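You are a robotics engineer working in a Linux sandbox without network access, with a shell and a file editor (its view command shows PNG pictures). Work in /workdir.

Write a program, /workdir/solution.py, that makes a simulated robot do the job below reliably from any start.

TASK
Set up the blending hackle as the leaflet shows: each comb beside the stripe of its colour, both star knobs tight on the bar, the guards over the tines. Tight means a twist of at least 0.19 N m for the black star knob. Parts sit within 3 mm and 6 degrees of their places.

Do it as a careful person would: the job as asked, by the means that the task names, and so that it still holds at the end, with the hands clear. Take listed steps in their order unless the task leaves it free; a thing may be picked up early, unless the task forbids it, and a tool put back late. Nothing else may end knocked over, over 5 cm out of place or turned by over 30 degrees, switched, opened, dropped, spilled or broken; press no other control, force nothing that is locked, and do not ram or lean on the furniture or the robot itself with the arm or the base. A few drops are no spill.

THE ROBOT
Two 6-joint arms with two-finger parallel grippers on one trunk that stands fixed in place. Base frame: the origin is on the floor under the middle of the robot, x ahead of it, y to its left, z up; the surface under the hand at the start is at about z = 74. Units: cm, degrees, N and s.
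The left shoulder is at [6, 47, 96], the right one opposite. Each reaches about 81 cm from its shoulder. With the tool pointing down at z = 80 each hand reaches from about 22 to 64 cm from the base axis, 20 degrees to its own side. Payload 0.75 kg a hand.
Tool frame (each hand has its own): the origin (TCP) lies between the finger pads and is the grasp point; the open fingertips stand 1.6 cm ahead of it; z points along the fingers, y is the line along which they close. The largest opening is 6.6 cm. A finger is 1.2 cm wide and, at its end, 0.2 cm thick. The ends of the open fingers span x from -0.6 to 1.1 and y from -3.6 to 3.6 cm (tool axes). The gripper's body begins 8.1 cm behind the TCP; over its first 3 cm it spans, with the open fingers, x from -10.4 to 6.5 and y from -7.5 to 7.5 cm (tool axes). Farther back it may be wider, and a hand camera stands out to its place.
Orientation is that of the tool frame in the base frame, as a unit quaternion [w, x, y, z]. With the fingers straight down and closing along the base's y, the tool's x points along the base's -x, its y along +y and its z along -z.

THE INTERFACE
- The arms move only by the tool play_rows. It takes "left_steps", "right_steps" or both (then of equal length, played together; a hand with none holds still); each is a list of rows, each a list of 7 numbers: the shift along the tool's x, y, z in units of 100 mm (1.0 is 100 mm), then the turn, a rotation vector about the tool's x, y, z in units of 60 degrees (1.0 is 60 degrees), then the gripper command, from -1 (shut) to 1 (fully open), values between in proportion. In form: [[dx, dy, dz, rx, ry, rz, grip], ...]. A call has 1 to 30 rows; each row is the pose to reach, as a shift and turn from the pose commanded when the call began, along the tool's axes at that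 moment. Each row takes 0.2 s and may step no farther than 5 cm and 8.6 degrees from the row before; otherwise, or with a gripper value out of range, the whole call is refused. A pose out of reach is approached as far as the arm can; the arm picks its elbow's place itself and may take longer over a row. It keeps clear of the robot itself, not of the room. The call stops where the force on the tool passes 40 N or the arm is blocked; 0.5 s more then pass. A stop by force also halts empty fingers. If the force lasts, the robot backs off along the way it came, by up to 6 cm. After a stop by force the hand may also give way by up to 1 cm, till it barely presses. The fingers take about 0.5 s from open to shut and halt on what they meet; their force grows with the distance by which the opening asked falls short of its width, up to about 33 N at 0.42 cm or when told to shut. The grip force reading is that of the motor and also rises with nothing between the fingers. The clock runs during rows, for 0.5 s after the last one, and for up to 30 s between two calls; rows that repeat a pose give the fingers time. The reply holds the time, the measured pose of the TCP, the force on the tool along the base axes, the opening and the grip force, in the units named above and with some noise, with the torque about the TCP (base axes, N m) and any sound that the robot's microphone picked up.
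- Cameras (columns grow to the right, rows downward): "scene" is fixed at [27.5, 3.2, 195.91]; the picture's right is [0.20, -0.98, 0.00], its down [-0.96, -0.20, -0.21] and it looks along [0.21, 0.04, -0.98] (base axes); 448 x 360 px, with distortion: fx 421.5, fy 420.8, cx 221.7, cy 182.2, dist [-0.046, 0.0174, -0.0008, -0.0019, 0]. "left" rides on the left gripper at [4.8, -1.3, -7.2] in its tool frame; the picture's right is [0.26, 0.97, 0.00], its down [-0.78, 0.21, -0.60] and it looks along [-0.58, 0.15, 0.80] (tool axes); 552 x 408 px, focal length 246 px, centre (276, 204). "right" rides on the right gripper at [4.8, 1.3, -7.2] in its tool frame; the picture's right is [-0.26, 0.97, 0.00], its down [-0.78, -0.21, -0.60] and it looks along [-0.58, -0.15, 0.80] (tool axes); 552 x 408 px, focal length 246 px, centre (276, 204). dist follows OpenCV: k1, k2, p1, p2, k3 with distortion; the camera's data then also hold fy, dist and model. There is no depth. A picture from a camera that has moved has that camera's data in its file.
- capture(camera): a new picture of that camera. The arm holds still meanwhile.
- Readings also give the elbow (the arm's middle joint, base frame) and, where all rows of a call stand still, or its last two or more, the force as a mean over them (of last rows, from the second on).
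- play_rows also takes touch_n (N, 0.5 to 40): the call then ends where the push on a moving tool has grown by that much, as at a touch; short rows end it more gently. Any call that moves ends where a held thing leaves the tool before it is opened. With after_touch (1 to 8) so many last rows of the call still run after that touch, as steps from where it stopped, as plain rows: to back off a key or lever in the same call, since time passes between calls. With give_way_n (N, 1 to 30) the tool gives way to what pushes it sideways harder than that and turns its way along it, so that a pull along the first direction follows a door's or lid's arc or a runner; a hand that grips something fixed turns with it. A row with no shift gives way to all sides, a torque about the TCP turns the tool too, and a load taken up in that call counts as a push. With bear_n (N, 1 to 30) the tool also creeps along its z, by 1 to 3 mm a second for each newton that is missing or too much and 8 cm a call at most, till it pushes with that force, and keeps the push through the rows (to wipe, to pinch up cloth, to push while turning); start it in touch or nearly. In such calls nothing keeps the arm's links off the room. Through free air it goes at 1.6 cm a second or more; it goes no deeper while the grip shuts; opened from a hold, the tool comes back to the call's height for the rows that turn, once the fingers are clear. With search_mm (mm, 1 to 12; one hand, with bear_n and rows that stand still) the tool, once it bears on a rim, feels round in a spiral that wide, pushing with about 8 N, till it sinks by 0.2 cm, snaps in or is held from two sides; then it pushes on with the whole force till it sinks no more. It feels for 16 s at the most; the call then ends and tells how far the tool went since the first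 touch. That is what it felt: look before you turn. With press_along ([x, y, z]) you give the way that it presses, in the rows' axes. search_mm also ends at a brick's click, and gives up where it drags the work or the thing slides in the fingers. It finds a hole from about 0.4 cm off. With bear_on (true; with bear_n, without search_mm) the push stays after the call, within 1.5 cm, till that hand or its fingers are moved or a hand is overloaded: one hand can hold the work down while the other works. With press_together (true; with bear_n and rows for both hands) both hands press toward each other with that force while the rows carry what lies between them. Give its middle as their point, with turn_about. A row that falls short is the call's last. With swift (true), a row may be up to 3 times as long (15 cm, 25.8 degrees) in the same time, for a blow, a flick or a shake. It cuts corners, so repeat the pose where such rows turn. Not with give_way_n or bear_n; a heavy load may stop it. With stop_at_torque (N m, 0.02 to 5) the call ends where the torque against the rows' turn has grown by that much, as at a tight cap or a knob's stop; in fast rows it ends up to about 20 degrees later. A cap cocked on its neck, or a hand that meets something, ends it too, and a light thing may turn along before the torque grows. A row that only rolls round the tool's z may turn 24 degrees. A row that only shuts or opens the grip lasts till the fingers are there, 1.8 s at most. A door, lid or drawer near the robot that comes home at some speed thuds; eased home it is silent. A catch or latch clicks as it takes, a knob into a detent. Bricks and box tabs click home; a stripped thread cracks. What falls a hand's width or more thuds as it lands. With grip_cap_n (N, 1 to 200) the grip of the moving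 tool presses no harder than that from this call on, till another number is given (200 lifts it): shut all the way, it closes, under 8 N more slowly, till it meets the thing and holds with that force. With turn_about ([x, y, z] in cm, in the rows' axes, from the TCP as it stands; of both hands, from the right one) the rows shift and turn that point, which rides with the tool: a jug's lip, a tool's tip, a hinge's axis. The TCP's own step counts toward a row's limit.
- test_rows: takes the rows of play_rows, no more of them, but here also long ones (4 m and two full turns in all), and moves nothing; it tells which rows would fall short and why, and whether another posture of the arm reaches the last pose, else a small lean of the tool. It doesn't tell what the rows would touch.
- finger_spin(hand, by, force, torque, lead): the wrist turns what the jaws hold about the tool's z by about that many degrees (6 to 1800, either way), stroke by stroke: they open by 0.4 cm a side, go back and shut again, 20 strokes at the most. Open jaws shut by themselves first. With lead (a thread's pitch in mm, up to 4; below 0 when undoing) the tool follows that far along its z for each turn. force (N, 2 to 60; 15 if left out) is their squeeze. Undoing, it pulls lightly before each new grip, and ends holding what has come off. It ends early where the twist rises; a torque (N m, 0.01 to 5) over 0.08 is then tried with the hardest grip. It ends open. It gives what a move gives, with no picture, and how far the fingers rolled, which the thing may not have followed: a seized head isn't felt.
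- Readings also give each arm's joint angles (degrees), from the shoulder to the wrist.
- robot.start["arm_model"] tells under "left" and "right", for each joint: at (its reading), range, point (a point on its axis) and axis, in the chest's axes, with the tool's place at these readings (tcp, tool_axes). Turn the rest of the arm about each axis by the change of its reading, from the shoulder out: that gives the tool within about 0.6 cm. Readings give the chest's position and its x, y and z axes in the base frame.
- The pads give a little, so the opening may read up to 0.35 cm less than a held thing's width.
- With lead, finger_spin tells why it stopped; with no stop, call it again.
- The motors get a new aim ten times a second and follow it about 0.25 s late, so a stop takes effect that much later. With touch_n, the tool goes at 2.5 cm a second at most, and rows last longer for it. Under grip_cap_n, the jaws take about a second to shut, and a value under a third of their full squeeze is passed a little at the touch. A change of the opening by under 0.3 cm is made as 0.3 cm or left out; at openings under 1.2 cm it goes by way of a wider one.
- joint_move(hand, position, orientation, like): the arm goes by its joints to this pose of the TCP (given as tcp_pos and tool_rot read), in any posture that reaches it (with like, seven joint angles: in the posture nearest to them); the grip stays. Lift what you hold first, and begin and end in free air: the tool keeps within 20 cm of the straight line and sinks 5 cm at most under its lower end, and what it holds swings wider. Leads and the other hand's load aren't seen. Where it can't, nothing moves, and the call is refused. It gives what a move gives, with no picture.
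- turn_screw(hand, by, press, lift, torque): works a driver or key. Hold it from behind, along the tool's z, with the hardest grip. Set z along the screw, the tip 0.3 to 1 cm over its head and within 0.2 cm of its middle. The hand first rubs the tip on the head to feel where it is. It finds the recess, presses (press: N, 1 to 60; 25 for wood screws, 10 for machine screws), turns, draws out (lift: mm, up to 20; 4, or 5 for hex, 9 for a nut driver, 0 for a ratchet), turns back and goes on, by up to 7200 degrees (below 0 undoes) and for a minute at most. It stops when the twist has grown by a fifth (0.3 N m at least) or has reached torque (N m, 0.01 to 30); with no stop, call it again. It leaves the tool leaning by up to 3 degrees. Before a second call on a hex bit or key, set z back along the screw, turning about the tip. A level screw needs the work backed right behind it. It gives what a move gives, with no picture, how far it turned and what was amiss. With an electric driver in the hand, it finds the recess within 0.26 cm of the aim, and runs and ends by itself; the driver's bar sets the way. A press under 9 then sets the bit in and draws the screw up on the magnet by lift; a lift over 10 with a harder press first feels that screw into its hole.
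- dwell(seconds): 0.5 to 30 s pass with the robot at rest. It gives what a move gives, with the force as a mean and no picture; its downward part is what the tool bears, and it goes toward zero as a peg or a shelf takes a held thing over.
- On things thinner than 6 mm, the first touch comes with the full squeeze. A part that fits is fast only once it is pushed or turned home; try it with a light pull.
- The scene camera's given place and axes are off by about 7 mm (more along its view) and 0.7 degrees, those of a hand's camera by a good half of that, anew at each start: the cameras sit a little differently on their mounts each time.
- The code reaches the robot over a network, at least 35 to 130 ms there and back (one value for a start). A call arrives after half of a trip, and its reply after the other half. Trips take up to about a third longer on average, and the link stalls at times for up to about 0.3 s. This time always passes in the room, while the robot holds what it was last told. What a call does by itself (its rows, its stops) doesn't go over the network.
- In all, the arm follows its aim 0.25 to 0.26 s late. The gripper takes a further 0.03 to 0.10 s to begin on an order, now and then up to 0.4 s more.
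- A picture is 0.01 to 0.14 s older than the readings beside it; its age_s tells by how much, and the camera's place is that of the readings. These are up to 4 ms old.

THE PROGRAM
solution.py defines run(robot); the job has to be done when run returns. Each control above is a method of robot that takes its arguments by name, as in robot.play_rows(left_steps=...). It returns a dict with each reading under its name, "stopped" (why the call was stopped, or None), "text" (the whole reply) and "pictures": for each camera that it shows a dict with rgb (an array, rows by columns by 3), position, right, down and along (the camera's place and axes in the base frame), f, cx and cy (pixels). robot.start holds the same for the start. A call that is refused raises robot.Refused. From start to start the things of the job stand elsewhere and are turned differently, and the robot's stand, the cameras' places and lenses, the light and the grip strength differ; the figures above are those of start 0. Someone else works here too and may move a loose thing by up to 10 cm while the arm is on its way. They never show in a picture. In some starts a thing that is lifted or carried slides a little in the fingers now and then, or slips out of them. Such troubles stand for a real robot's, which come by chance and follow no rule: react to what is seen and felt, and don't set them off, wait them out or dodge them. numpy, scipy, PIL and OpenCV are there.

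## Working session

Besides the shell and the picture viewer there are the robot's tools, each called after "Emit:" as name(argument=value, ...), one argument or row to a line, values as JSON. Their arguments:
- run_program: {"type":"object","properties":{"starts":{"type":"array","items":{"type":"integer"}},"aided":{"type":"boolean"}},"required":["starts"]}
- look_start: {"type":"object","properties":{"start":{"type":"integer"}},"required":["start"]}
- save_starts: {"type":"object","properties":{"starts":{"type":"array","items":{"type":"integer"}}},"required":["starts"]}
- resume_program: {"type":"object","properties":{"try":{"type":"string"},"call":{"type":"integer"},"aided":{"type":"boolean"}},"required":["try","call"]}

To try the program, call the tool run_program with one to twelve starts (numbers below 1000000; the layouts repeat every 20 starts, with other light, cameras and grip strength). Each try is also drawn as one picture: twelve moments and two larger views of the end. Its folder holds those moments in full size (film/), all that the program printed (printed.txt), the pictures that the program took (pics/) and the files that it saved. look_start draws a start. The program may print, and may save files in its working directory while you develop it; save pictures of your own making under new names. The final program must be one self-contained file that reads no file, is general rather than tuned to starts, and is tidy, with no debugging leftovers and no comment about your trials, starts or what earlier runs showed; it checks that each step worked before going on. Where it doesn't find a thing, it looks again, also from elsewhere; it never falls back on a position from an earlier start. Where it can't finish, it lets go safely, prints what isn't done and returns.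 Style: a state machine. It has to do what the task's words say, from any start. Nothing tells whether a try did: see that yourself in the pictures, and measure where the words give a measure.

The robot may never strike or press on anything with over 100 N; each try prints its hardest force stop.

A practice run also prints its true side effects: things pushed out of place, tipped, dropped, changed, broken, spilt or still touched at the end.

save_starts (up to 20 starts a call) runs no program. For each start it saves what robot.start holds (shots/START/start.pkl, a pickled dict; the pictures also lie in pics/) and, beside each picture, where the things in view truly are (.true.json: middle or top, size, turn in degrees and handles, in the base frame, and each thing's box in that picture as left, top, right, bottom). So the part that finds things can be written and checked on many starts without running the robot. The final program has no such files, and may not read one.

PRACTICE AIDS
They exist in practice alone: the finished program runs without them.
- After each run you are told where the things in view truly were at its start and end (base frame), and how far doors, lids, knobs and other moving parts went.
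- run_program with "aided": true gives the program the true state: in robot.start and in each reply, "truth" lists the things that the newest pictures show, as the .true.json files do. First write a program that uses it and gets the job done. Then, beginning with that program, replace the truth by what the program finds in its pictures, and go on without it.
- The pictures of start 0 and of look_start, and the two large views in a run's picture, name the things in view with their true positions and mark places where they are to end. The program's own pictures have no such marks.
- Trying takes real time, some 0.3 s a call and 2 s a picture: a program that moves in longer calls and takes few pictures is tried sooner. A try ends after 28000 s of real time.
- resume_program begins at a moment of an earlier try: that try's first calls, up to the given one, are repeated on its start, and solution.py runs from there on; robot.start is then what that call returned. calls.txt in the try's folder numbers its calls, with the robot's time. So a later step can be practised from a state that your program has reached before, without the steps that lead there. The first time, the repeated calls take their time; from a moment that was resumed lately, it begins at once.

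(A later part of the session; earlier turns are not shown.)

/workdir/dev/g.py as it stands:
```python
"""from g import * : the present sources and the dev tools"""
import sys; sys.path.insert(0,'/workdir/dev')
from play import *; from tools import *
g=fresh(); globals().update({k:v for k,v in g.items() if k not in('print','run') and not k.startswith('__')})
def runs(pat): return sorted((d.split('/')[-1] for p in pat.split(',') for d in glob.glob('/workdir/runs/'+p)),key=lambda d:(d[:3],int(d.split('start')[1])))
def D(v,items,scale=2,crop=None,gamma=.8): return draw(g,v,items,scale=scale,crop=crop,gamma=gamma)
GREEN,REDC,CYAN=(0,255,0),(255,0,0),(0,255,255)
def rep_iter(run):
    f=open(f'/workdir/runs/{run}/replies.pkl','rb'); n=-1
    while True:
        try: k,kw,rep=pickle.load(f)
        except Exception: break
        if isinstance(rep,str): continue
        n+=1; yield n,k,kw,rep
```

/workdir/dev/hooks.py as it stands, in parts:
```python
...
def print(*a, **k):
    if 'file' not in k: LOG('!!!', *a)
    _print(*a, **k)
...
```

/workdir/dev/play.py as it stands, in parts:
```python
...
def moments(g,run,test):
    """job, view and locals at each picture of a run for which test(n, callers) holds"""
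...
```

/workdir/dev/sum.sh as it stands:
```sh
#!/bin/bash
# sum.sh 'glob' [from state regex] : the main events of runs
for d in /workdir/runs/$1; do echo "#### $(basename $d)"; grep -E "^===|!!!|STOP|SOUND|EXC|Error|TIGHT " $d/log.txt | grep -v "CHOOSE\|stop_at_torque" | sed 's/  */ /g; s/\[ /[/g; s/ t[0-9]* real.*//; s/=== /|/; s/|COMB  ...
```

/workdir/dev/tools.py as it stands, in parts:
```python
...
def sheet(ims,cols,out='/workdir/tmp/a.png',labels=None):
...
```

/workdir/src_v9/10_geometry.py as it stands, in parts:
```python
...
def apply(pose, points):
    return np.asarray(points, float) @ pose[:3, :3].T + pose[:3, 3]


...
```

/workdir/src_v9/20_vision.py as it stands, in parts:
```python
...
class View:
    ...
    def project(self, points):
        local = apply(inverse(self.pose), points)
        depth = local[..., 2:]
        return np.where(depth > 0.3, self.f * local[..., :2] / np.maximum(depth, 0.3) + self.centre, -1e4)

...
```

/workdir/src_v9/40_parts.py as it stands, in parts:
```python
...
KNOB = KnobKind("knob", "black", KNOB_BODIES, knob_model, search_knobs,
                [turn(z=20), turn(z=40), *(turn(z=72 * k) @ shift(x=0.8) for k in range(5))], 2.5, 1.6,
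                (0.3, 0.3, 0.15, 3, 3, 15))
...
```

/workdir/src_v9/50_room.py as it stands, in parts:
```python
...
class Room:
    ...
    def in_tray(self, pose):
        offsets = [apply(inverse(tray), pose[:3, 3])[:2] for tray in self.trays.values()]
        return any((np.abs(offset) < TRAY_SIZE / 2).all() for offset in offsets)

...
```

Emit:
run_program(
  starts=[507,517,510,608,609,611,612,613,615,616,618,619],
)

```text
start 507: the program ran to its end; ended at 1510 s after 859 calls; force stops 1, the hardest at 40 N; side effects: none; picture: runs/042_start507/film.png
truly, at the start (base frame, cm): hackle block middle [51.4, 6.8, 76.8], turned 168.0 degrees; fine blue comb middle [56.8, 44.2, 79.2], turned -3.0 degrees; fine blue comb middle [53.0, 32.8, 79.2], turned -138.0 degrees; fine blue comb middle [36.5, 26.0, 79.2], turned -49.0 degrees; fine blue comb middle [61.8, 28.0, 79.2], turned 60.0 degrees; coarse red comb middle [55.9, 38.0, 79.2], turned 31.0 degrees; coarse red comb middle [49.8, 41.5, 79.2], turned 12.0 degrees; coarse red comb middle [46.3, 29.1, 79.2], turned -2.0 degrees; coarse red comb middle [43.1, 38.8, 79.2], turned -1.0 degrees; clamp bar middle [49.1, -12.9, 74.6], turned 156.0 degrees; tine guard middle [47.7, -32.1, 76.6], turned -1.0 degrees; tine guard middle [47.6, -37.6, 76.6], turned -1.0 degrees; black star knob middle [34.3, -39.5, 75.5], turned 114.0 degrees; black star knob middle [41.8, -41.4, 75.5], turned 102.0 degrees; hackle comb tray middle [47.7, 35.1, 74.6], turned -95.0 degrees; hackle bar tray middle [47.7, -34.6, 74.6], turned -91.0 degrees
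truly, at the end (base frame, cm): hackle block middle [36.4, -2.4, 76.8], turned 101.0 degrees; fine blue comb middle [34.3, -0.5, 81.0], turned -79.0 degrees; fine blue comb middle [35.2, -5.0, 81.0], turned 101.0 degrees; fine blue comb middle [36.0, -9.4, 81.0], turned -79.0 degrees; fine blue comb middle [33.4, 3.9, 81.0], turned -79.0 degrees; coarse red comb middle [36.8, 4.5, 81.0], turned -80.0 degrees; coarse red comb middle [37.6, 0.1, 81.0], turned -79.0 degrees; coarse red comb middle [38.4, -4.3, 81.0], turned -79.0 degrees; coarse red comb middle [39.3, -8.7, 81.0], turned -79.0 degrees; clamp bar middle [36.5, -2.5, 78.2], turned -79.0 degrees; tine guard middle [34.7, -2.8, 85.0], turned 101.0 degrees; tine guard middle [38.0, -2.2, 85.0], turned 101.0 degrees; black star knob middle [34.1, 9.5, 79.7], turned -49.0 degrees; black star knob middle [38.7, -14.4, 79.7], turned 131.0 degrees; hackle bar tray middle [47.7, -34.6, 74.6], turned -91.0 degrees; hackle comb tray middle [47.7, 35.1, 74.6], turned -95.0 degrees
The hackle is set up.

start 517: the program ran to its end; ended at 1460 s after 831 calls; force stops 0; side effects: none; picture: runs/042_start517/film.png
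truly, at the start (base frame, cm): hackle block middle [53.4, -10.8, 76.8], turned 49.0 degrees; fine blue comb middle [68.4, 33.3, 79.2], turned -82.0 degrees; fine blue comb middle [53.4, 26.2, 79.2], turned -86.0 degrees; fine blue comb middle [50.4, 19.3, 79.2], turned -108.0 degrees; fine blue comb middle [66.4, 22.8, 79.2], turned -58.0 degrees; coarse red comb middle [60.0, 27.2, 79.2], turned 115.0 degrees; coarse red comb middle [56.9, 33.7, 79.2], turned 14.0 degrees; coarse red comb middle [57.2, 18.3, 79.2], turned -86.0 degrees; coarse red comb middle [47.6, 28.5, 79.2], turned 66.0 degrees; clamp bar middle [57.5, -35.4, 75.9], turned 178.0 degrees; tine guard middle [54.3, -42.4, 76.6], turned -11.0 degrees; tine guard middle [49.3, -46.7, 76.4], turned -23.0 degrees; black star knob middle [36.9, -50.8, 75.5], turned 19.0 degrees; hackle comb tray middle [53.4, 26.2, 74.6], turned -87.0 degrees; hackle bar tray middle [53.8, -44.9, 74.6], turned -101.0 degrees
truly, at the end (base frame, cm): hackle block middle [38.6, -4.5, 76.8], turned 92.0 degrees; fine blue comb middle [36.9, -2.3, 81.0], turned -88.0 degrees; fine blue comb middle [37.2, -11.3, 81.0], turned -88.0 degrees; fine blue comb middle [37.1, -6.8, 81.0], turned -87.0 degrees; fine blue comb middle [36.7, 2.2, 81.0], turned -88.0 degrees; coarse red comb middle [40.4, -6.6, 81.0], turned -88.0 degrees; coarse red comb middle [40.6, -11.1, 81.0], turned 92.0 degrees; clamp bar middle [38.6, -4.5, 78.2], turned -88.0 degrees; tine guard middle [37.0, -4.6, 85.0], turned 92.0 degrees; tine guard middle [40.3, -4.4, 85.0], turned 92.0 degrees; black star knob middle [38.2, 7.7, 79.7], turned -41.0 degrees; black star knob middle [39.1, -16.6, 79.7], turned -85.0 degrees; hackle comb tray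 middle [53.4, 26.2, 74.6], turned -87.0 degrees; hackle bar tray middle [53.8, -44.9, 74.6], turned -101.0 degrees
The hackle is set up.

start 510: the program ran to its end; ended at 1944 s after 1040 calls; force stops 0; side effects: none; picture: runs/042_start510/film.png
truly, at the start (base frame, cm): hackle block middle [56.8, -4.6, 76.8], turned 20.0 degrees; fine blue comb middle [58.3, 41.0, 79.2], turned -96.0 degrees; fine blue comb middle [51.2, 29.1, 79.2], turned -96.0 degrees; fine blue comb middle [39.5, 25.7, 79.2], turned 141.0 degrees; fine blue comb middle [63.1, 21.8, 79.2], turned -32.0 degrees; coarse red comb middle [66.1, 36.4, 79.2], turned 95.0 degrees; coarse red comb middle [48.0, 41.2, 79.2], turned 172.0 degrees; coarse red comb middle [55.5, 23.8, 79.2], turned -88.0 degrees; coarse red comb middle [39.2, 31.1, 79.2], turned -143.0 degrees; clamp bar middle [54.6, -24.2, 75.9], turned -5.0 degrees; tine guard middle [54.2, -30.2, 76.6], turned -5.0 degrees; tine guard middle [53.7, -35.6, 76.6], turned -5.0 degrees; black star knob middle [47.2, -46.4, 75.1], turned -12.0 degrees; black star knob middle [59.5, -43.4, 75.5], turned 128.0 degrees; hackle comb tray middle [51.7, 32.0, 74.6], turned -93.0 degrees; hackle bar tray middle [54.0, -32.7, 74.6], turned -95.0 degrees
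truly, at the end (base frame, cm): hackle block middle [39.6, -0.6, 76.8], turned -86.0 degrees; fine blue comb middle [41.2, 1.7, 81.0], turned -86.0 degrees; fine blue comb middle [41.8, -7.2, 81.0], turned -86.0 degrees; fine blue comb middle [41.5, -2.7, 81.0], turned 94.0 degrees; fine blue comb middle [40.8, 6.2, 81.0], turned -86.0 degrees; coarse red comb middle [37.5, 6.0, 81.0], turned 94.0 degrees; coarse red comb middle [38.0, -3.0, 81.0], turned 94.0 degrees; coarse red comb middle [37.7, 1.6, 81.0], turned -86.0 degrees; coarse red comb middle [38.3, -7.5, 81.0], turned 95.0 degrees; clamp bar middle [39.6, -0.5, 78.2], turned 94.0 degrees; tine guard middle [37.9, -0.8, 85.0], turned 94.0 degrees; tine guard middle [41.3, -0.5, 85.0], turned 94.0 degrees; black star knob middle [38.8, 11.6, 79.7], turned -48.0 degrees; black star knob middle [40.4, -12.8, 79.7], turned -95.0 degrees; hackle comb tray middle [51.7, 32.0, 74.6], turned -93.0 degrees; hackle bar tray middle [54.0, -32.7, 74.6], turned -95.0 degrees
stage: the knob lies otherwise than it seemed
tow: the right arm was stopped: stopped in row 1 (right hand): the held thing left the tool; the commanded pose is now the measured one
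bar: the right arm was stopped: stopped in row 1 (right hand): the held thing left the tool; the commanded pose is now the measured one
The hackle is set up.

start 608: the program ran to its end; ended at 2272 s after 1225 calls; force stops 0; side effects: none; picture: runs/042_start608/film.png
truly, at the start (base frame, cm): hackle block middle [53.6, -5.8, 76.8], turned 3.0 degrees; fine blue comb middle [67.8, 33.2, 79.2], turned -132.0 degrees; fine blue comb middle [49.4, 28.3, 79.2], turned -177.0 degrees; fine blue comb middle [39.5, 18.9, 79.2], turned -71.0 degrees; fine blue comb middle [60.4, 20.8, 79.2], turned -140.0 degrees; coarse red comb middle [65.8, 28.8, 79.2], turned -173.0 degrees; coarse red comb middle [57.6, 32.4, 79.2], turned -45.0 degrees; coarse red comb middle [52.7, 22.8, 79.2], turned -146.0 degrees; coarse red comb middle [37.9, 31.3, 79.2], turned 80.0 degrees; clamp bar middle [53.3, -20.9, 75.9], turned -13.0 degrees; tine guard middle [56.6, -31.0, 76.6], turned -3.0 degrees; tine guard middle [56.3, -36.5, 76.6], turned -3.0 degrees; black star knob middle [42.5, -44.0, 75.5], turned -92.0 degrees; black star knob middle [50.9, -44.5, 75.5], turned -99.0 degrees; art batt leaflet middle [80.1, 88.0, 83.3], turned -90.0 degrees; hackle bar tray middle [56.4, -33.5, 74.6], turned -93.0 degrees
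truly, at the end (base frame, cm): hackle block middle [40.6, -3.3, 76.8], turned -83.0 degrees; fine blue comb middle [41.5, 3.6, 81.0], turned 97.0 degrees; fine blue comb middle [43.1, -9.7, 81.0], turned -83.0 degrees; coarse red comb middle [38.2, 3.2, 81.0], turned 97.0 degrees; coarse red comb middle [38.7, -1.3, 81.0], turned -83.0 degrees; coarse red comb middle [39.2, -5.7, 81.0], turned 97.0 degrees; coarse red comb middle [39.7, -10.1, 81.0], turned 97.0 degrees; clamp bar middle [40.7, -3.2, 78.2], turned 97.0 degrees; tine guard middle [42.3, -3.0, 85.0], turned 96.0 degrees; tine guard middle [39.0, -3.5, 85.0], turned 97.0 degrees; black star knob middle [39.2, 8.8, 79.7], turned 120.0 degrees; black star knob middle [42.1, -15.4, 79.7], turned 68.0 degrees; hackle comb tray middle [52.8, 27.8, 74.6], turned -96.0 degrees; hackle bar tray middle [56.4, -33.5, 74.6], turned -93.0 degrees
bar: the fingers can't get at the bar
bar: something is in the right hand's way
bar: something is in the right hand's way
bar: something is in the right hand's way
bar: something is in the right hand's way
bar: the right arm was stopped: stopped in row 5 (right hand): the held thing left the tool; the commanded pose is now the measured one
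guard: the right arm was stopped: stopped in row 9 (right hand): the held thing left the tool; the commanded pose is now the measured one
The hackle is set up.

start 609: the program ran to its end; ended at 1461 s after 777 calls; force stops 0; side effects: none; picture: runs/042_start609/film.png
truly, at the start (base frame, cm): hackle block middle [42.4, 4.4, 76.8], turned -8.0 degrees; fine blue comb middle [57.4, 44.5, 79.2], turned 150.0 degrees; fine blue comb middle [47.4, 32.8, 79.2], turned -142.0 degrees; fine blue comb middle [29.3, 29.2, 79.2], turned 79.0 degrees; fine blue comb middle [50.3, 25.8, 79.2], turned -39.0 degrees; coarse red comb middle [53.2, 34.0, 79.2], turned 57.0 degrees; coarse red comb middle [46.4, 45.1, 79.2], turned 14.0 degrees; coarse red comb middle [35.2, 25.4, 79.2], turned -9.0 degrees; coarse red comb middle [32.4, 41.4, 79.2], turned -87.0 degrees; clamp bar middle [40.0, -25.1, 75.9], turned 1.0 degrees; tine guard middle [46.6, -32.8, 76.6], turned -2.0 degrees; tine guard middle [46.4, -38.3, 76.6], turned -2.0 degrees; black star knob middle [33.4, -44.2, 75.5], turned -69.0 degrees; black star knob middle [41.6, -42.9, 75.5], turned -32.0 degrees; hackle comb tray middle [43.9, 34.9, 74.6], turned -87.0 degrees; hackle bar tray middle [46.5, -35.3, 74.6], turned -92.0 degrees
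truly, at the end (base frame, cm): hackle block middle [35.7, 4.1, 76.8], turned 73.0 degrees; fine blue comb middle [36.1, 11.0, 81.0], turned 73.0 degrees; fine blue comb middle [33.5, 2.5, 81.0], turned 74.0 degrees; fine blue comb middle [34.8, 6.8, 81.0], turned -107.0 degrees; coarse red comb middle [39.3, 10.0, 81.0], turned -107.0 degrees; coarse red comb middle [35.4, -2.9, 81.0], turned -107.0 degrees; clamp bar middle [35.7, 4.2, 78.2], turned 73.0 degrees; tine guard middle [34.1, 4.6, 85.0], turned 73.0 degrees; tine guard middle [37.3, 3.6, 85.0], turned 74.0 degrees; black star knob middle [39.2, 15.8, 79.7], turned 156.0 degrees; black star knob middle [32.2, -7.6, 79.7], turned -37.0 degrees; hackle comb tray middle [43.9, 34.9, 74.6], turned -87.0 degrees; hackle bar tray middle [46.5, -35.3, 74.6], turned -92.0 degrees
The hackle is set up.

start 611: the program ran to its end; ended at 1438 s after 772 calls; force stops 0; side effects: none; picture: runs/042_start611/film.png
truly, at the start (base frame, cm): hackle block middle [41.7, -5.2, 76.8], turned -29.0 degrees; fine blue comb middle [51.2, 41.3, 79.2], turned 152.0 degrees; fine blue comb middle [41.4, 37.5, 79.2], turned 66.0 degrees; fine blue comb middle [36.9, 26.3, 79.2], turned 64.0 degrees; fine blue comb middle [51.3, 27.2, 79.2], turned 167.0 degrees; coarse red comb middle [48.5, 33.0, 79.2], turned 8.0 degrees; coarse red comb middle [38.1, 44.7, 79.2], turned 18.0 degrees; coarse red comb middle [45.5, 26.7, 79.2], turned 106.0 degrees; coarse red comb middle [31.6, 30.0, 79.2], turned -93.0 degrees; clamp bar middle [42.3, -26.5, 75.9], turned -5.0 degrees; tine guard middle [39.1, -32.5, 76.6], turned 1.0 degrees; tine guard middle [39.2, -38.0, 76.6], turned 1.0 degrees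; black star knob middle [33.9, -46.0, 75.5], turned 120.0 degrees; black star knob middle [47.0, -42.4, 75.5], turned -111.0 degrees; hackle bar tray middle [39.2, -35.0, 74.6], turned -89.0 degrees; hackle comb tray middle [38.9, 35.0, 74.6], turned -83.0 degrees
truly, at the end (base frame, cm): hackle block middle [34.2, -2.3, 76.8], turned -71.0 degrees; fine blue comb middle [35.2, 0.4, 81.0], turned 109.0 degrees; fine blue comb middle [38.1, -8.0, 81.0], turned -71.0 degrees; fine blue comb middle [36.6, -3.8, 81.0], turned 109.0 degrees; fine blue comb middle [33.7, 4.6, 81.0], turned 109.0 degrees; coarse red comb middle [30.4, 3.5, 81.0], turned -70.0 degrees; coarse red comb middle [33.4, -5.0, 81.0], turned -71.0 degrees; coarse red comb middle [31.9, -0.7, 81.0], turned 109.0 degrees; coarse red comb middle [34.9, -9.1, 81.0], turned -71.0 degrees; clamp bar middle [34.3, -2.2, 78.2], turned 109.0 degrees; tine guard middle [32.6, -2.9, 85.0], turned 109.0 degrees; tine guard middle [35.8, -1.8, 85.0], turned 108.0 degrees; black star knob middle [30.2, 9.3, 79.7], turned -25.0 degrees; black star knob middle [38.3, -13.8, 79.7], turned -81.0 degrees; hackle bar tray middle [39.2, -35.0, 74.6], turned -89.0 degrees; hackle comb tray middle [38.9, 35.0, 74.6], turned -83.0 degrees
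The hackle is set up.

start 612: the program ran to its end; ended at 1433 s after 768 calls; force stops 0; side effects: none; picture: runs/042_start612/film.png
truly, at the start (base frame, cm): hackle block middle [47.9, -4.5, 76.8], turned -148.0 degrees; fine blue comb middle [54.9, 39.2, 79.2], turned 40.0 degrees; fine blue comb middle [41.1, 27.9, 79.2], turned 21.0 degrees; fine blue comb middle [31.8, 23.3, 79.2], turned 48.0 degrees; fine blue comb middle [57.0, 25.8, 79.2], turned 136.0 degrees; coarse red comb middle [53.1, 31.3, 79.2], turned 130.0 degrees; coarse red comb middle [41.7, 36.1, 79.2], turned -118.0 degrees; coarse red comb middle [47.0, 25.2, 79.2], turned 82.0 degrees; coarse red comb middle [37.4, 34.1, 79.2], turned -94.0 degrees; clamp bar middle [41.4, -19.4, 74.6], turned -169.0 degrees; tine guard middle [47.5, -31.1, 76.6], turned -2.0 degrees; tine guard middle [44.5, -41.7, 76.6], turned -5.0 degrees; black star knob middle [29.5, -42.8, 75.5], turned 72.0 degrees; black star knob middle [35.3, -45.2, 75.5], turned -169.0 degrees; hackle comb tray middle [44.3, 29.3, 74.6], turned -90.0 degrees; hackle bar tray middle [44.8, -38.7, 74.6], turned -95.0 degrees
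truly, at the end (base frame, cm): hackle block middle [37.2, -1.0, 76.8], turned -101.0 degrees; fine blue comb middle [38.5, -3.6, 81.0], turned -101.0 degrees; fine blue comb middle [37.6, -7.9, 81.0], turned 79.0 degrees; coarse red comb middle [36.8, 5.9, 81.0], turned 79.0 degrees; coarse red comb middle [35.1, -2.9, 81.0], turned 79.0 degrees; coarse red comb middle [35.9, 1.5, 81.0], turned 79.0 degrees; coarse red comb middle [34.3, -7.3, 81.0], turned -100.0 degrees; clamp bar middle [37.3, -0.9, 78.2], turned -101.0 degrees; tine guard middle [35.6, -0.8, 85.0], turned 79.0 degrees; tine guard middle [38.9, -1.2, 85.0], turned 79.0 degrees; black star knob middle [39.5, 11.0, 79.7], turned -164.0 degrees; black star knob middle [34.9, -13.0, 79.7], turned 177.0 degrees; hackle comb tray middle [44.3, 29.3, 74.6], turned -90.0 degrees; hackle bar tray middle [44.8, -38.7, 74.6], turned -95.0 degrees
tighten: the knob is not tight yet
The hackle is set up.

start 613: the program ran to its end; ended at 1500 s after 783 calls; force stops 0; side effects: none; picture: runs/042_start613/film.png
truly, at the start (base frame, cm): hackle block middle [48.4, -13.9, 76.8], turned -178.0 degrees; fine blue comb middle [63.2, 37.5, 79.2], turned -172.0 degrees; fine blue comb middle [47.4, 31.1, 79.2], turned 32.0 degrees; fine blue comb middle [44.1, 21.2, 79.2], turned -19.0 degrees; fine blue comb middle [64.4, 24.2, 79.2], turned 74.0 degrees; coarse red comb middle [56.4, 25.6, 79.2], turned 159.0 degrees; coarse red comb middle [51.5, 36.8, 79.2], turned 100.0 degrees; coarse red comb middle [54.7, 18.9, 79.2], turned 67.0 degrees; coarse red comb middle [40.5, 29.7, 79.2], turned 16.0 degrees; clamp bar middle [45.2, -24.1, 75.9], turned -178.0 degrees;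 tine guard middle [48.2, -33.0, 76.6], turned 5.0 degrees; tine guard middle [48.6, -38.5, 76.6], turned 5.0 degrees; black star knob middle [43.4, -50.5, 75.1], turned -56.0 degrees; hackle comb tray middle [49.4, 26.4, 74.6], turned -87.0 degrees; hackle bar tray middle [48.4, -35.5, 74.6], turned -85.0 degrees
truly, at the end (base frame, cm): hackle block middle [37.8, -5.0, 76.8], turned 103.0 degrees; fine blue comb middle [35.7, -3.3, 81.0], turned 103.0 degrees; fine blue comb middle [37.8, -12.0, 81.0], turned -77.0 degrees; fine blue comb middle [36.7, -7.6, 81.0], turned -76.0 degrees; fine blue comb middle [34.7, 1.1, 81.0], turned 103.0 degrees; coarse red comb middle [39.0, -2.5, 81.0], turned 103.0 degrees; coarse red comb middle [40.0, -6.8, 81.0], turned 104.0 degrees; coarse red comb middle [38.0, 1.9, 81.0], turned 103.0 degrees; coarse red comb middle [41.1, -11.2, 81.0], turned -77.0 degrees; clamp bar middle [37.9, -5.1, 78.2], turned -77.0 degrees; tine guard middle [48.6, -32.7, 76.6], turned 5.0 degrees; tine guard middle [49.1, -38.2, 76.6], turned 5.0 degrees; black star knob middle [43.6, -49.5, 74.9], turned -11.0 degrees; black star knob middle [35.0, 6.8, 79.7], turned -53.0 degrees; hackle bar tray middle [49.0, -34.6, 74.6], turned -86.0 degrees; hackle comb tray middle [49.7, 26.4, 74.6], turned -87.0 degrees
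knob: the knob lies otherwise than it seemed
stage: the fingers did not get the knob
knob: the fingers did not get the knob
knob: the fingers did not get the knob
knob: the fingers did not get the knob
knob: the fingers did not get the knob
knob: the fingers did not get the knob
knob: the fingers did not get the knob
knob: the knob lies otherwise than it seemed
stage: the knob lies otherwise than it seemed

start 615: the program ran to its end; ended at 1445 s after 775 calls; force stops 0; side effects: none; picture: runs/042_start615/film.png
truly, at the start (base frame, cm): hackle block middle [41.9, -11.7, 76.8], turned -15.0 degrees; fine blue comb middle [57.1, 32.7, 79.2], turned -27.0 degrees; fine blue comb middle [45.9, 29.5, 79.2], turned 137.0 degrees; fine blue comb middle [33.0, 20.6, 79.2], turned 154.0 degrees; fine blue comb middle [56.1, 22.5, 79.2], turned 123.0 degrees; coarse red comb middle [51.3, 25.2, 79.2], turned 68.0 degrees; coarse red comb middle [41.9, 39.7, 79.2], turned -39.0 degrees; coarse red comb middle [44.5, 19.4, 79.2], turned -85.0 degrees; coarse red comb middle [34.0, 28.8, 79.2], turned -26.0 degrees; clamp bar middle [39.9, -28.7, 75.9], turned 15.0 degrees; tine guard middle [45.4, -35.8, 76.6], turned 1.0 degrees; tine guard middle [50.9, -40.5, 76.5], turned -8.0 degrees; black star knob middle [31.6, -47.3, 75.5], turned 153.0 degrees; black star knob middle [47.1, -47.9, 75.5], turned -91.0 degrees; hackle bar tray middle [45.5, -38.3, 74.6], turned -89.0 degrees; hackle comb tray middle [43.3, 30.1, 74.6], turned -99.0 degrees
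truly, at the end (base frame, cm): hackle block middle [37.1, -3.8, 76.8], turned -69.0 degrees; fine blue comb middle [41.1, -9.5, 81.0], turned 111.0 degrees; fine blue comb middle [36.2, 3.0, 81.0], turned 111.0 degrees; coarse red comb middle [33.0, 1.8, 81.0], turned 111.0 degrees; coarse red comb middle [37.9, -10.7, 81.0], turned -69.0 degrees; coarse red comb middle [34.6, -2.4, 81.0], turned -69.0 degrees; coarse red comb middle [36.3, -6.6, 81.0], turned -69.0 degrees; clamp bar middle [37.0, -3.8, 78.2], turned 111.0 degrees; tine guard middle [38.7, -3.3, 85.0], turned 111.0 degrees; tine guard middle [35.5, -4.5, 85.0], turned 111.0 degrees; black star knob middle [32.7, 7.5, 79.7], turned 9.0 degrees; black star knob middle [41.4, -15.2, 79.7], turned -14.0 degrees; hackle comb tray middle [43.3, 30.1, 74.6], turned -99.0 degrees; hackle bar tray middle [45.5, -38.3, 74.6], turned -89.0 degrees
The hackle is set up.

start 616: the program ran to its end; ended at 1500 s after 832 calls; force stops 0; side effects: none; picture: runs/042_start616/film.png
truly, at the start (base frame, cm): hackle block middle [47.6, 3.4, 76.8], turned 15.0 degrees; fine blue comb middle [60.6, 39.8, 79.2], turned 145.0 degrees; fine blue comb middle [45.3, 35.5, 79.2], turned 175.0 degrees; fine blue comb middle [42.0, 26.2, 79.2], turned 111.0 degrees; fine blue comb middle [57.9, 27.1, 79.2], turned 159.0 degrees; coarse red comb middle [56.6, 33.3, 79.2], turned -99.0 degrees; coarse red comb middle [54.1, 38.5, 79.2], turned -1.0 degrees; coarse red comb middle [49.9, 24.5, 79.2], turned 166.0 degrees; coarse red comb middle [33.9, 34.9, 79.2], turned 129.0 degrees; clamp bar middle [46.4, -21.6, 75.9], turned 7.0 degrees; tine guard middle [48.8, -27.6, 76.6], turned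 5.0 degrees; tine guard middle [47.7, -33.0, 76.6], turned 7.0 degrees; black star knob middle [33.1, -43.0, 75.5], turned -5.0 degrees; black star knob middle [50.2, -40.4, 75.5], turned 45.0 degrees; hackle comb tray middle [47.7, 34.4, 74.6], turned -97.0 degrees; hackle bar tray middle [47.4, -30.0, 74.6], turned -83.0 degrees
truly, at the end (base frame, cm): hackle block middle [38.6, 1.3, 76.8], turned 75.0 degrees; fine blue comb middle [37.6, 3.8, 81.0], turned 75.0 degrees; fine blue comb middle [35.3, -4.8, 81.0], turned 75.0 degrees; fine blue comb middle [36.4, -0.5, 81.0], turned 75.0 degrees; fine blue comb middle [38.8, 8.2, 81.0], turned 75.0 degrees; coarse red comb middle [42.1, 7.4, 81.0], turned -105.0 degrees; coarse red comb middle [39.7, -1.3, 81.0], turned -105.0 degrees; coarse red comb middle [38.5, -5.7, 81.0], turned 74.0 degrees; clamp bar middle [38.7, 1.3, 78.2], turned 75.0 degrees; tine guard middle [37.0, 1.6, 85.0], turned 75.0 degrees; tine guard middle [40.3, 0.8, 85.0], turned 75.0 degrees; black star knob middle [41.8, 13.0, 79.7], turned -169.0 degrees; black star knob middle [35.4, -10.5, 79.7], turned 122.0 degrees; hackle bar tray middle [47.0, -31.4, 74.6], turned -81.0 degrees; hackle comb tray middle [47.7, 34.4, 74.6], turned -97.0 degrees
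knob: the knob lies otherwise than it seemed
The hackle is set up.

start 618: the program ran to its end; ended at 1498 s after 820 calls; force stops 0; side effects: none; picture: runs/042_start618/film.png
truly, at the start (base frame, cm): hackle block middle [51.3, 4.1, 76.8], turned -21.0 degrees; fine blue comb middle [66.6, 39.7, 79.2], turned 105.0 degrees; fine blue comb middle [53.3, 31.9, 79.2], turned -90.0 degrees; fine blue comb middle [41.9, 21.4, 79.2], turned 149.0 degrees; fine blue comb middle [58.5, 23.5, 79.2], turned 96.0 degrees; coarse red comb middle [59.9, 28.9, 79.2], turned 2.0 degrees; coarse red comb middle [56.4, 37.3, 79.2], turned 69.0 degrees; coarse red comb middle [53.2, 24.4, 79.2], turned -92.0 degrees; coarse red comb middle [42.1, 32.7, 79.2], turned 111.0 degrees; clamp bar middle [53.2, -24.0, 75.9], turned 0.0 degrees; tine guard middle [53.2, -30.0, 76.6], turned 0.0 degrees; tine guard middle [57.3, -35.8, 76.4], turned 163.0 degrees; black star knob middle [39.1, -37.4, 75.5], turned 66.0 degrees; black star knob middle [57.7, -43.7, 75.5], turned -43.0 degrees; hackle bar tray middle [53.2, -32.5, 74.6], turned -90.0 degrees
truly, at the end (base frame, cm): hackle block middle [40.2, -2.2, 76.8], turned -83.0 degrees; fine blue comb middle [41.0, 4.7, 81.0], turned 97.0 degrees; fine blue comb middle [42.7, -8.7, 81.0], turned 97.0 degrees; coarse red comb middle [37.6, 4.2, 81.0], turned -83.0 degrees; coarse red comb middle [38.7, -4.7, 81.0], turned -83.0 degrees; coarse red comb middle [38.2, -0.3, 81.0], turned -83.0 degrees; coarse red comb middle [39.4, -9.1, 81.0], turned 97.0 degrees; clamp bar middle [40.2, -2.2, 78.2], turned 97.0 degrees; tine guard middle [41.9, -2.1, 85.0], turned 97.0 degrees; tine guard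 middle [38.5, -2.6, 85.0], turned -82.0 degrees; black star knob middle [38.6, 9.9, 79.7], turned 2.0 degrees; black star knob middle [41.7, -14.3, 79.7], turned 126.0 degrees; hackle bar tray middle [53.2, -32.5, 74.6], turned -90.0 degrees; hackle comb tray middle [53.3, 31.9, 74.6], turned -91.0 degrees
bar: the right arm was stopped: stopped in row 4 (right hand): the held thing left the tool; the commanded pose is now the measured one
The hackle is set up.

start 619: the program ran to its end; ended at 1398 s after 751 calls; force stops 0; side effects: none; picture: runs/042_start619/film.png
truly, at the start (base frame, cm): hackle block middle [47.0, -6.4, 76.8], turned -155.0 degrees; fine blue comb middle [62.7, 39.8, 79.2], turned -36.0 degrees; fine blue comb middle [52.4, 33.4, 79.2], turned 171.0 degrees; fine blue comb middle [34.4, 23.4, 79.2], turned 153.0 degrees; fine blue comb middle [61.9, 22.0, 79.2], turned 59.0 degrees; coarse red comb middle [61.5, 32.9, 79.2], turned 173.0 degrees; coarse red comb middle [53.0, 38.1, 79.2], turned -121.0 degrees; coarse red comb middle [50.6, 27.3, 79.2], turned 14.0 degrees; coarse red comb middle [33.8, 30.0, 79.2], turned -42.0 degrees; clamp bar middle [57.3, -26.4, 75.9], turned -175.0 degrees; tine guard middle [51.0, -31.5, 76.6], turned 4.0 degrees; tine guard middle [51.4, -37.0, 76.6], turned 4.0 degrees; black star knob middle [47.2, -44.8, 75.5], turned -19.0 degrees; black star knob middle [58.7, -44.4, 75.5], turned 112.0 degrees; hackle comb tray middle [48.1, 32.6, 74.6], turned -93.0 degrees
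truly, at the end (base frame, cm): hackle block middle [36.8, 0.5, 76.8], turned -103.0 degrees; fine blue comb middle [39.0, 2.2, 81.0], turned -103.0 degrees; fine blue comb middle [37.9, -2.1, 81.0], turned 77.0 degrees; fine blue comb middle [36.8, -6.5, 81.0], turned 77.0 degrees; fine blue comb middle [40.0, 6.7, 81.0], turned -103.0 degrees; coarse red comb middle [36.7, 7.5, 81.0], turned 76.0 degrees; coarse red comb middle [34.6, -1.3, 81.0], turned 77.0 degrees; coarse red comb middle [35.6, 3.1, 81.0], turned -103.0 degrees; coarse red comb middle [33.5, -5.7, 81.0], turned -103.0 degrees; clamp bar middle [36.8, 0.5, 78.2], turned -103.0 degrees; tine guard middle [35.1, 0.8, 85.0], turned 77.0 degrees; tine guard middle [38.4, 0.0, 85.0], turned 77.0 degrees; black star knob middle [39.6, 12.3, 79.7], turned -111.0 degrees; black star knob middle [34.0, -11.4, 79.7], turned -121.0 degrees; hackle comb tray middle [48.1, 32.6, 74.6], turned -93.0 degrees; hackle bar tray middle [51.2, -34.0, 74.6], turned -86.0 degrees
The hackle is set up.
```

```bash
cd /workdir; dev/sum.sh '042_start613' 100; dev/sum.sh '042_start608' 100; dev/sum.sh '042_start510'; grep -nE "===|sight|grip|!!!|see_held" runs/042_start613/log.txt | awk -F: '$1>0' | sed -n '/KNOB #4[0-9][0-9]\|KNOB #[5-9]/,$p' | grep -v "grip l\|CHOOSE" | sed 's/  */ /g' | cut -c1-150 | head -70
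```

```text
#### 042_start613
|STAGE #16 |STAGE #30 t44 t62 t83 t105 c105 c129 c147 c167 c185 c209 c227 c252 |BAR #272 |BAR #286 |KNOB #356 |TIGHTEN #395  tighten #573l share 0.92 n 98 TIGHT height 0.10 |KNOB #580 !!! knob: the knob lies otherwise than it seemed |STAGE #583 !!! stage: the fingers did not get the knob |RECOVER #588 |SURVEY #589 |KNOB #611 !!! knob: the fingers did not get the knob |RECOVER #616 |SURVEY #617 |KNOB #639 !!! knob: the fingers did not get the knob |RECOVER #644 |SURVEY #645 |KNOB #667 !!! knob: the fingers did not get the knob |RECOVER #672 |SURVEY #673 |KNOB #695 !!! knob: the fingers did not get the knob |RECOVER #700 |SURVEY #701 |KNOB #723 !!! knob: the fingers did not get the knob |RECOVER #728 |SURVEY #729 |KNOB #751 !!! knob: the fingers did not get the knob |RECOVER #756 |SURVEY #757 |KNOB #779 !!! knob: the knob lies otherwise than it seemed |STAGE #781 !!! stage: the knob lies otherwise than it seemed 
#### 042_start608
|STAGE #16 |STAGE #30 t44 t57 t74 t91 t111 t128 t150 c150 c171 c191 c211 c230 c250 c273 c291 |BAR #310 !!! bar: the fingers can't get at the bar |BAR #313 !!! bar: something is in the right hand's way |RECOVER #323 |SURVEY #329 |BAR #358 !!! bar: something is in the right hand's way |RECOVER #368 |SURVEY #374 |BAR #401 !!! bar: something is in the right hand's way |RECOVER #411 |SURVEY #417 |BAR #446 !!! bar: something is in the right hand's way |RECOVER #456 |SURVEY #462 |BAR #493 #501 STOP play_rows {} clock: 899.2 !!! bar: the right arm was stopped: stopped in row 5 (right hand): the held thing left the tool; the commanded |RECOVER #501 |SURVEY #503 |BAR #530 |BAR #543 |KNOB #573 |TIGHTEN #616  tighten #789l share 0.94 n 94 TIGHT height 0.08 |KNOB #795 |TIGHTEN #817  tighten #1002r share 0.69 n 72 TIGHT height 0.03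 |GUARD #1008 #1016 STOP play_rows {} clock: 1928.4 !!! guard: the right arm was stopped: stopped in row 9 (right hand): the held thing left the tool; the command |RECOVER #1016 |SURVEY #1018 |GUARD #1043 |ADJUST #1093 |ADJUST #1107 |ADJUST #1116 |GUARD #1127 |ADJUST #1150 |INSPECT #1164 |ADJUST #1188 |INSPECT #1204 |FINISH #1224 !!! The hackle is set up. 
#### 042_start510
|STAGE #16 !!! stage: the knob lies otherwise than it seemed |STAGE #19 |STAGE #32 t48 t68 t84 #97 STOP play_rows {} clock: 209.8 !!! tow: the right arm was stopped: stopped in row 1 (right hand): the held thing left the tool; the commanded |RECOVER #97 |SURVEY #98 t121 t141 t156 t175 c175 c198 c216 c247 c272 c292 c310 c358 |BAR #378 #387 STOP play_rows {} clock: 652.4 !!! bar: the right arm was stopped: stopped in row 1 (right hand): the held thing left the tool; the commanded |RECOVER #387 |SURVEY #389 |BAR #416 |BAR #429 |KNOB #468 |TIGHTEN #498  tighten #665l share 0.87 n 91 TIGHT height 0.06 |KNOB #671 |TIGHTEN #705  tighten #893r share 0.72 n 78 TIGHT height -0.01 |GUARD #899 |ADJUST #928 |ADJUST #944 |ADJUST #958 |ADJUST #970 |GUARD #986 |ADJUST #1007 |INSPECT #1023 |FINISH #1039 !!! The hackle is set up. 
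897:=== KNOB #580 t1054 real 1373
900: sight #583r share 0.67 n 45 knob [ 43.6 -50.59 75.6 ] yaw -176 tilt 46 off [ 0.37 -0.96 -0.62 -9.08 69.24 -162.57]
901:!!! knob: the knob lies otherwise than it seemed
904:=== STAGE #583 t1061 real 1382
906: sight #585r share 0.53 n 44 knob [ 43.59 -50.38 76.71] yaw 8 tilt 45 off [-0.07 0.95 0.61 -1.92 -0.56 6.26]
907: #586 grip r 3.9 -> 4.0 0.1
909: #588 grip r 0.0 -> 0.0 25.7
910:!!! stage: the fingers did not get the knob
911:=== RECOVER #588 t1078 real 1397
912: #589 grip r 1.4 -> 1.4 0.1
913:=== SURVEY #589 t1079 real 1398
964:=== KNOB #611 t1118 real 1434
966: sight #613r share 0.65 n 49 knob [ 42.74 -49.7 76.03] yaw 103 tilt 1 off [ 0.05 -0.3 -0.07 0.89 0.6 60.88]
967: #614 grip r 3.9 -> 4.0 0.1
969: #616 grip r 0.0 -> 3.01 32.8
970:!!! knob: the fingers did not get the knob
971:=== RECOVER #616 t1139 real 1458
972: #617 grip r 4.4 -> 4.41 0.1
973:=== SURVEY #617 t1140 real 1460
1025:=== KNOB #639 t1179 real 1498
1027: sight #641r share 0.65 n 51 knob [ 42.68 -49.61 75.99] yaw 165 tilt 2 off [ -0.03 0. 0.11 -2.22 -0.54 -77.33]
1028: #642 grip r 3.9 -> 4.0 0.1
1030: #644 grip r 0.0 -> 3.0 32.7
1031:!!! knob: the fingers did not get the knob
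1032:=== RECOVER #644 t1200 real 1521
1033: #645 grip r 4.4 -> 4.39 0.0
1034:=== SURVEY #645 t1201 real 1522
1086:=== KNOB #667 t1240 real 1562
1088: sight #669r share 0.62 n 49 knob [ 42.82 -49.48 76.01] yaw 103 tilt 2 off [ 0.01 -0.06 0.1 1.09 -1.17 9.58]
1089: #670 grip r 3.9 -> 3.99 0.1
1091: #672 grip r 0.0 -> 3.01 33.1
1092:!!! knob: the fingers did not get the knob
1093:=== RECOVER #672 t1262 real 1584
1094: #673 grip r 4.4 -> 4.41 0.1
1095:=== SURVEY #673 t1263 real 1585
1146:=== KNOB #695 t1301 real 1621
1148: sight #697r share 0.60 n 48 knob [ 42.9 -49.43 76.02] yaw 162 tilt 1 off [ 0.01 0.11 0.12 0.45 -1.43 50.8 ]
1149: #698 grip r 3.9 -> 4.0 0.1
1151: #700 grip r 0.0 -> 3.01 32.6
1152:!!! knob: the fingers did not get the knob
1153:=== RECOVER #700 t1322 real 1643
1154: #701 grip r 4.4 -> 4.39 0.0
1155:=== SURVEY #701 t1324 real 1644
1206:=== KNOB #723 t1362 real 1680
1208: sight #725r share 0.65 n 50 knob [ 43.02 -49.19 75.96] yaw 52 tilt 2 off [ -0.06 -0.06 -0.01 1.25 -1.05 -74.93]
1209: #726 grip r 3.9 -> 4.0 0.0
1211: #728 grip r 0.0 -> 3.06 32.5
1212:!!! knob: the fingers did not get the knob
1213:=== RECOVER #728 t1383 real 1701
1214: #729 grip r 4.5 -> 4.46 0.2
1215:=== SURVEY #729 t1384 real 1703
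1266:=== KNOB #751 t1423 real 1737
1268: sight #753r share 0.59 n 47 knob [ 43.05 -49.13 76. ] yaw 45 tilt 1 off [ 0.18 0. 0.29 1.37 -0.69 -67.82]
1269: #754 grip r 3.9 -> 3.96 0.0
1271: #756 grip r 0.0 -> 3.0 33.0
1272:!!! knob: the fingers did not get the knob
1273:=== RECOVER #756 t1444 real 1758
1274: #757 grip r 4.4 -> 4.39 0.0
1275:=== SURVEY #757 t1445 real 1759
1326:=== KNOB #779 t1483 real 1795
1328: sight #781r share 0.66 n 47 knob [ 42.76 -48.92 75.3 ] yaw 169 tilt 177 off [ 0.36 0.43 -0.52 -154.07 -87.23 1.09]
1329:!!! knob: the knob lies otherwise than it seemed
1332:=== STAGE #781 t1491 real 1804
1334: sight #783r share 0.66 n 47 knob [ 43.23 -49.18 75.8 ] yaw 44 tilt 2 off [ -0.5 -0.19 -0.49 83.53 159.02 -2.39]
1335:!!! stage: the knob lies otherwise than it seemed
```

```bash
cd /workdir && cat > tmp/k5.py <<'EOF'
import sys; sys.path.insert(0,'/workdir/dev')
from g import *
ims=[]; labs=[]
N=[int(a) for a in sys.argv[2:]]
for j,v,loc in moments(g,sys.argv[1],lambda n,c:n in N):
    p=loc['part']; c=v.project(apply(p.pose,KNOB.middle))
    ims.append(D(v,[],scale=5,crop=(c[0],c[1],90,90),gamma=.55)); labs.append(v.n)
sheet(ims,4,labels=labs)
EOF
python tmp/k5.py 042_start613 583 585 613 641 697 753 781 783
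```

```text
(no output)
```

View /workdir/tmp/a.png

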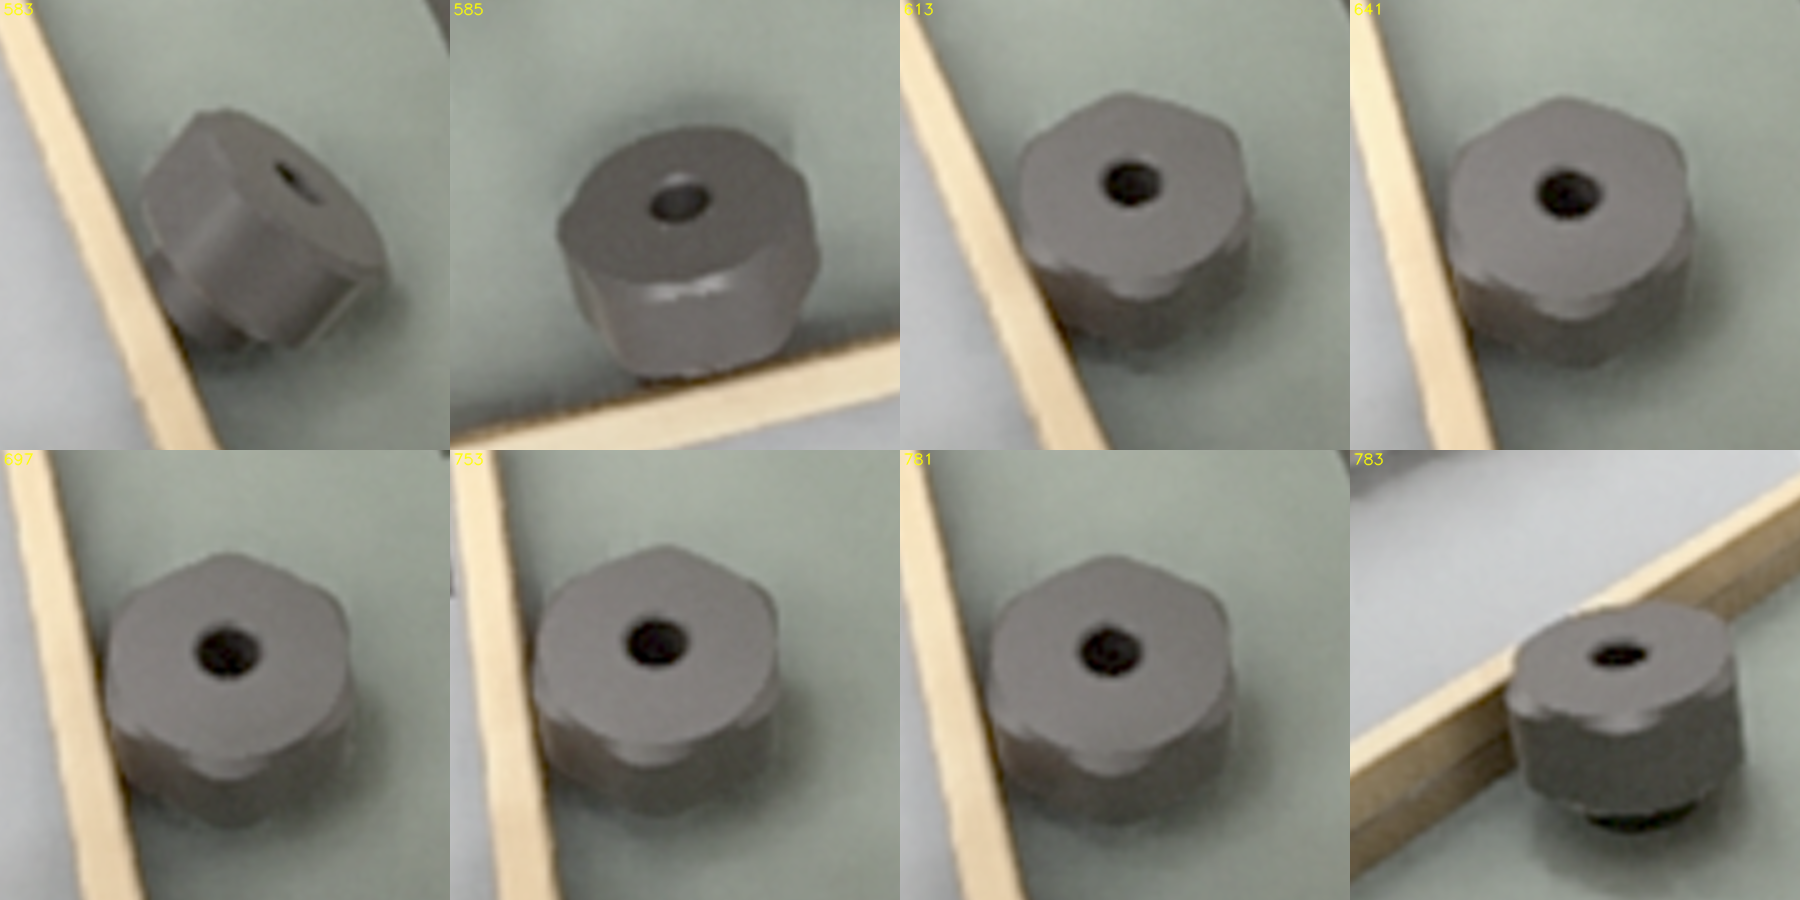

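```bash
cd /workdir && sed -n '/^def edge_rows/,/^def match_edges/p' src/20_vision.py | head -75; sed -n '/^class Convex/,/def pierce/p' src/10_geometry.py; grep -n "def within" -A5 src/10_geometry.py;  grep -n "def apart" -A3 src/10_geometry.py; cat > tmp/k6.py <<'EOF'
import sys; sys.path.insert(0,'/workdir/dev')
from g import *
out=[]
for run in runs('040*,041*,042*'):
  try:
    for j,v,loc in moments(g,run,lambda n,c:c[0]=='sight' and ('stage' in c or 'knob' in c)):
        p=loc['part']
        if p is None or p.kind is not KNOB: continue
        v.arm=None; v.shades={}; v.rgb=v.rgb.astype('f2')
        out.append((run,v.n,{k:x for k,x in vars(v).items() if k!='screens'},[(q,[b.corners for b in B]) for q,B in v.screens],p.pose,j.in_tray(p.pose)))
  except Exception as e: print(run,repr(e))
pickle.dump(out,open('tmp/knobs.pkl','wb')); print(len(out))
EOF
timeout 500 python tmp/k6.py; ls -la tmp/knobs.pkl
```

```text
def edge_rows(a, b, outward, colour, eye, signed=True, spacing=0.013):
    """Samples along an edge, evenly spaced as the eye sees it: point, tangent, outward way, colour weights, sign flag.

    The weighted colour falls in the outward way, or, without a sign, just changes."""
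    tangent = unit(np.subtract(b, a, dtype=float))
    margin = min(0.12, np.linalg.norm(np.subtract(b, a)) / 4)
    a, b = a + margin * tangent, b - margin * tangent
    near, far = np.linalg.norm(a - eye), np.linalg.norm(b - eye)
    count = int(np.clip(np.linalg.norm((a - eye) / near - (b - eye) / far) / spacing, 1, 60) + 0.5)
    even = (np.arange(count) + 0.5) / count
    along = even * near / (even * near + (1 - even) * far)
    return np.c_[a + along[:, None] * (b - a), np.tile(np.r_[tangent, outward, colour, signed], (count, 1))]


def rectangle_rows(x, y, z, length, width, colour, eye, sign=1.0):
    corners = np.array([[1, 1, 0], [-1, 1, 0], [-1, -1, 0], [1, -1, 0]]) * [length / 2, width / 2, 0]
    return np.vstack([edge_rows(a + [x, y, z], b + [x, y, z], sign * unit(a + b), colour, eye)
                      for a, b in zip(corners, np.roll(corners, -1, 0))])


def circle_rows(x, radius, colour, eye, signed=True):
    """Samples round a level circle."""
    count = int(np.clip(600 * radius / np.linalg.norm(eye - [x, 0, 0]), 4, 24))
    outward = ring(1.0, 0.0, count)
    return np.c_[outward * radius + [x, 0, 0], np.cross([0, 0, 1], outward), outward,
                 np.tile(np.r_[colour, signed], (count, 1))]


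def outline_rows(bodies, eye, colour, signed=True, rounding=0.0, spacing=0.013):
    """Samples along the silhouette of a union of convex bodies with rounded edges."""
    found = [np.zeros((0, 13))]
    for body in bodies:
        for a, b, first, second in body.edges:
            if (first @ (eye - a) > 0) == (second @ (eye - a) > 0):
                continue
            outward = unit(np.cross(b - a, a - eye))
            outward *= np.sign(outward @ (first + second))
            rows = edge_rows(a, b, outward, colour, eye, signed, spacing)
            for other in bodies:
                if other is not body:
                    enter, leave = other.pierce(eye, rows[:, :3] + 0.03 * outward)
                    rows = rows[enter > leave]
            rows[:, :3] += rounding * outward
            found.append(rows)
    return np.vstack(found)


def crease_rows(bodies, eye, colour, signed=False):
    """Samples along the visible edges between two visible faces; the upper face is the inner side."""
    found = [np.zeros((0, 13))]
    for body in bodies:
        for a, b, first, second in body.edges:
            if min(first @ unit(eye - a), second @ unit(eye - a)) < 0.12:
                continue
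            outward = (second - first) * (1 if first[2] > second[2] else -1)
            rows = edge_rows(a, b, unit(outward), colour, eye, signed)
            for other in bodies:
                if other is not body:
                    enter, leave = other.pierce(eye, rows[:, :3] + 0.02 * (first + second))
                    rows = rows[(enter > leave) | (enter > 1)]
            found.append(rows)
    return np.vstack(found)


def match_edges(view, pose, rows, reach, contrast):
class Convex:
    """A convex body: its corners, its planes and its edges with their two faces."""

    def __init__(self, corners):
        self.corners = np.array(corners, float)
        hull = ConvexHull(self.corners)
        self.planes = np.unique(hull.equations.round(6), axis=0)
        edges = []
        for i, neighbours in enumerate(hull.neighbors):
            for j in neighbours:
                a, b = hull.equations[i, :3], hull.equations[j, :3]
                if j > i and a @ b < 0.9999:
                    ends = np.intersect1d(hull.simplices[i], hull.simplices[j])
                    edges.append([*self.corners[ends], a, b])
        self.edges = np.array(edges)

    def pierce(self, eye, points):
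87:def within(a, b, cm, degrees):
88-    step = difference(a, b)
89-    return np.linalg.norm(step[:3]) < cm and np.linalg.norm(step[3:]) < degrees
90-
91-
92-class Convex:
82:def apart(a, b):
83-    """The level distance between two poses."""
84-    return np.linalg.norm(a[:2, 3] - b[:2, 3])
85-
171
-rw-r--r-- 1 agent agent 231245523 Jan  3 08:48 tmp/knobs.pkl
```

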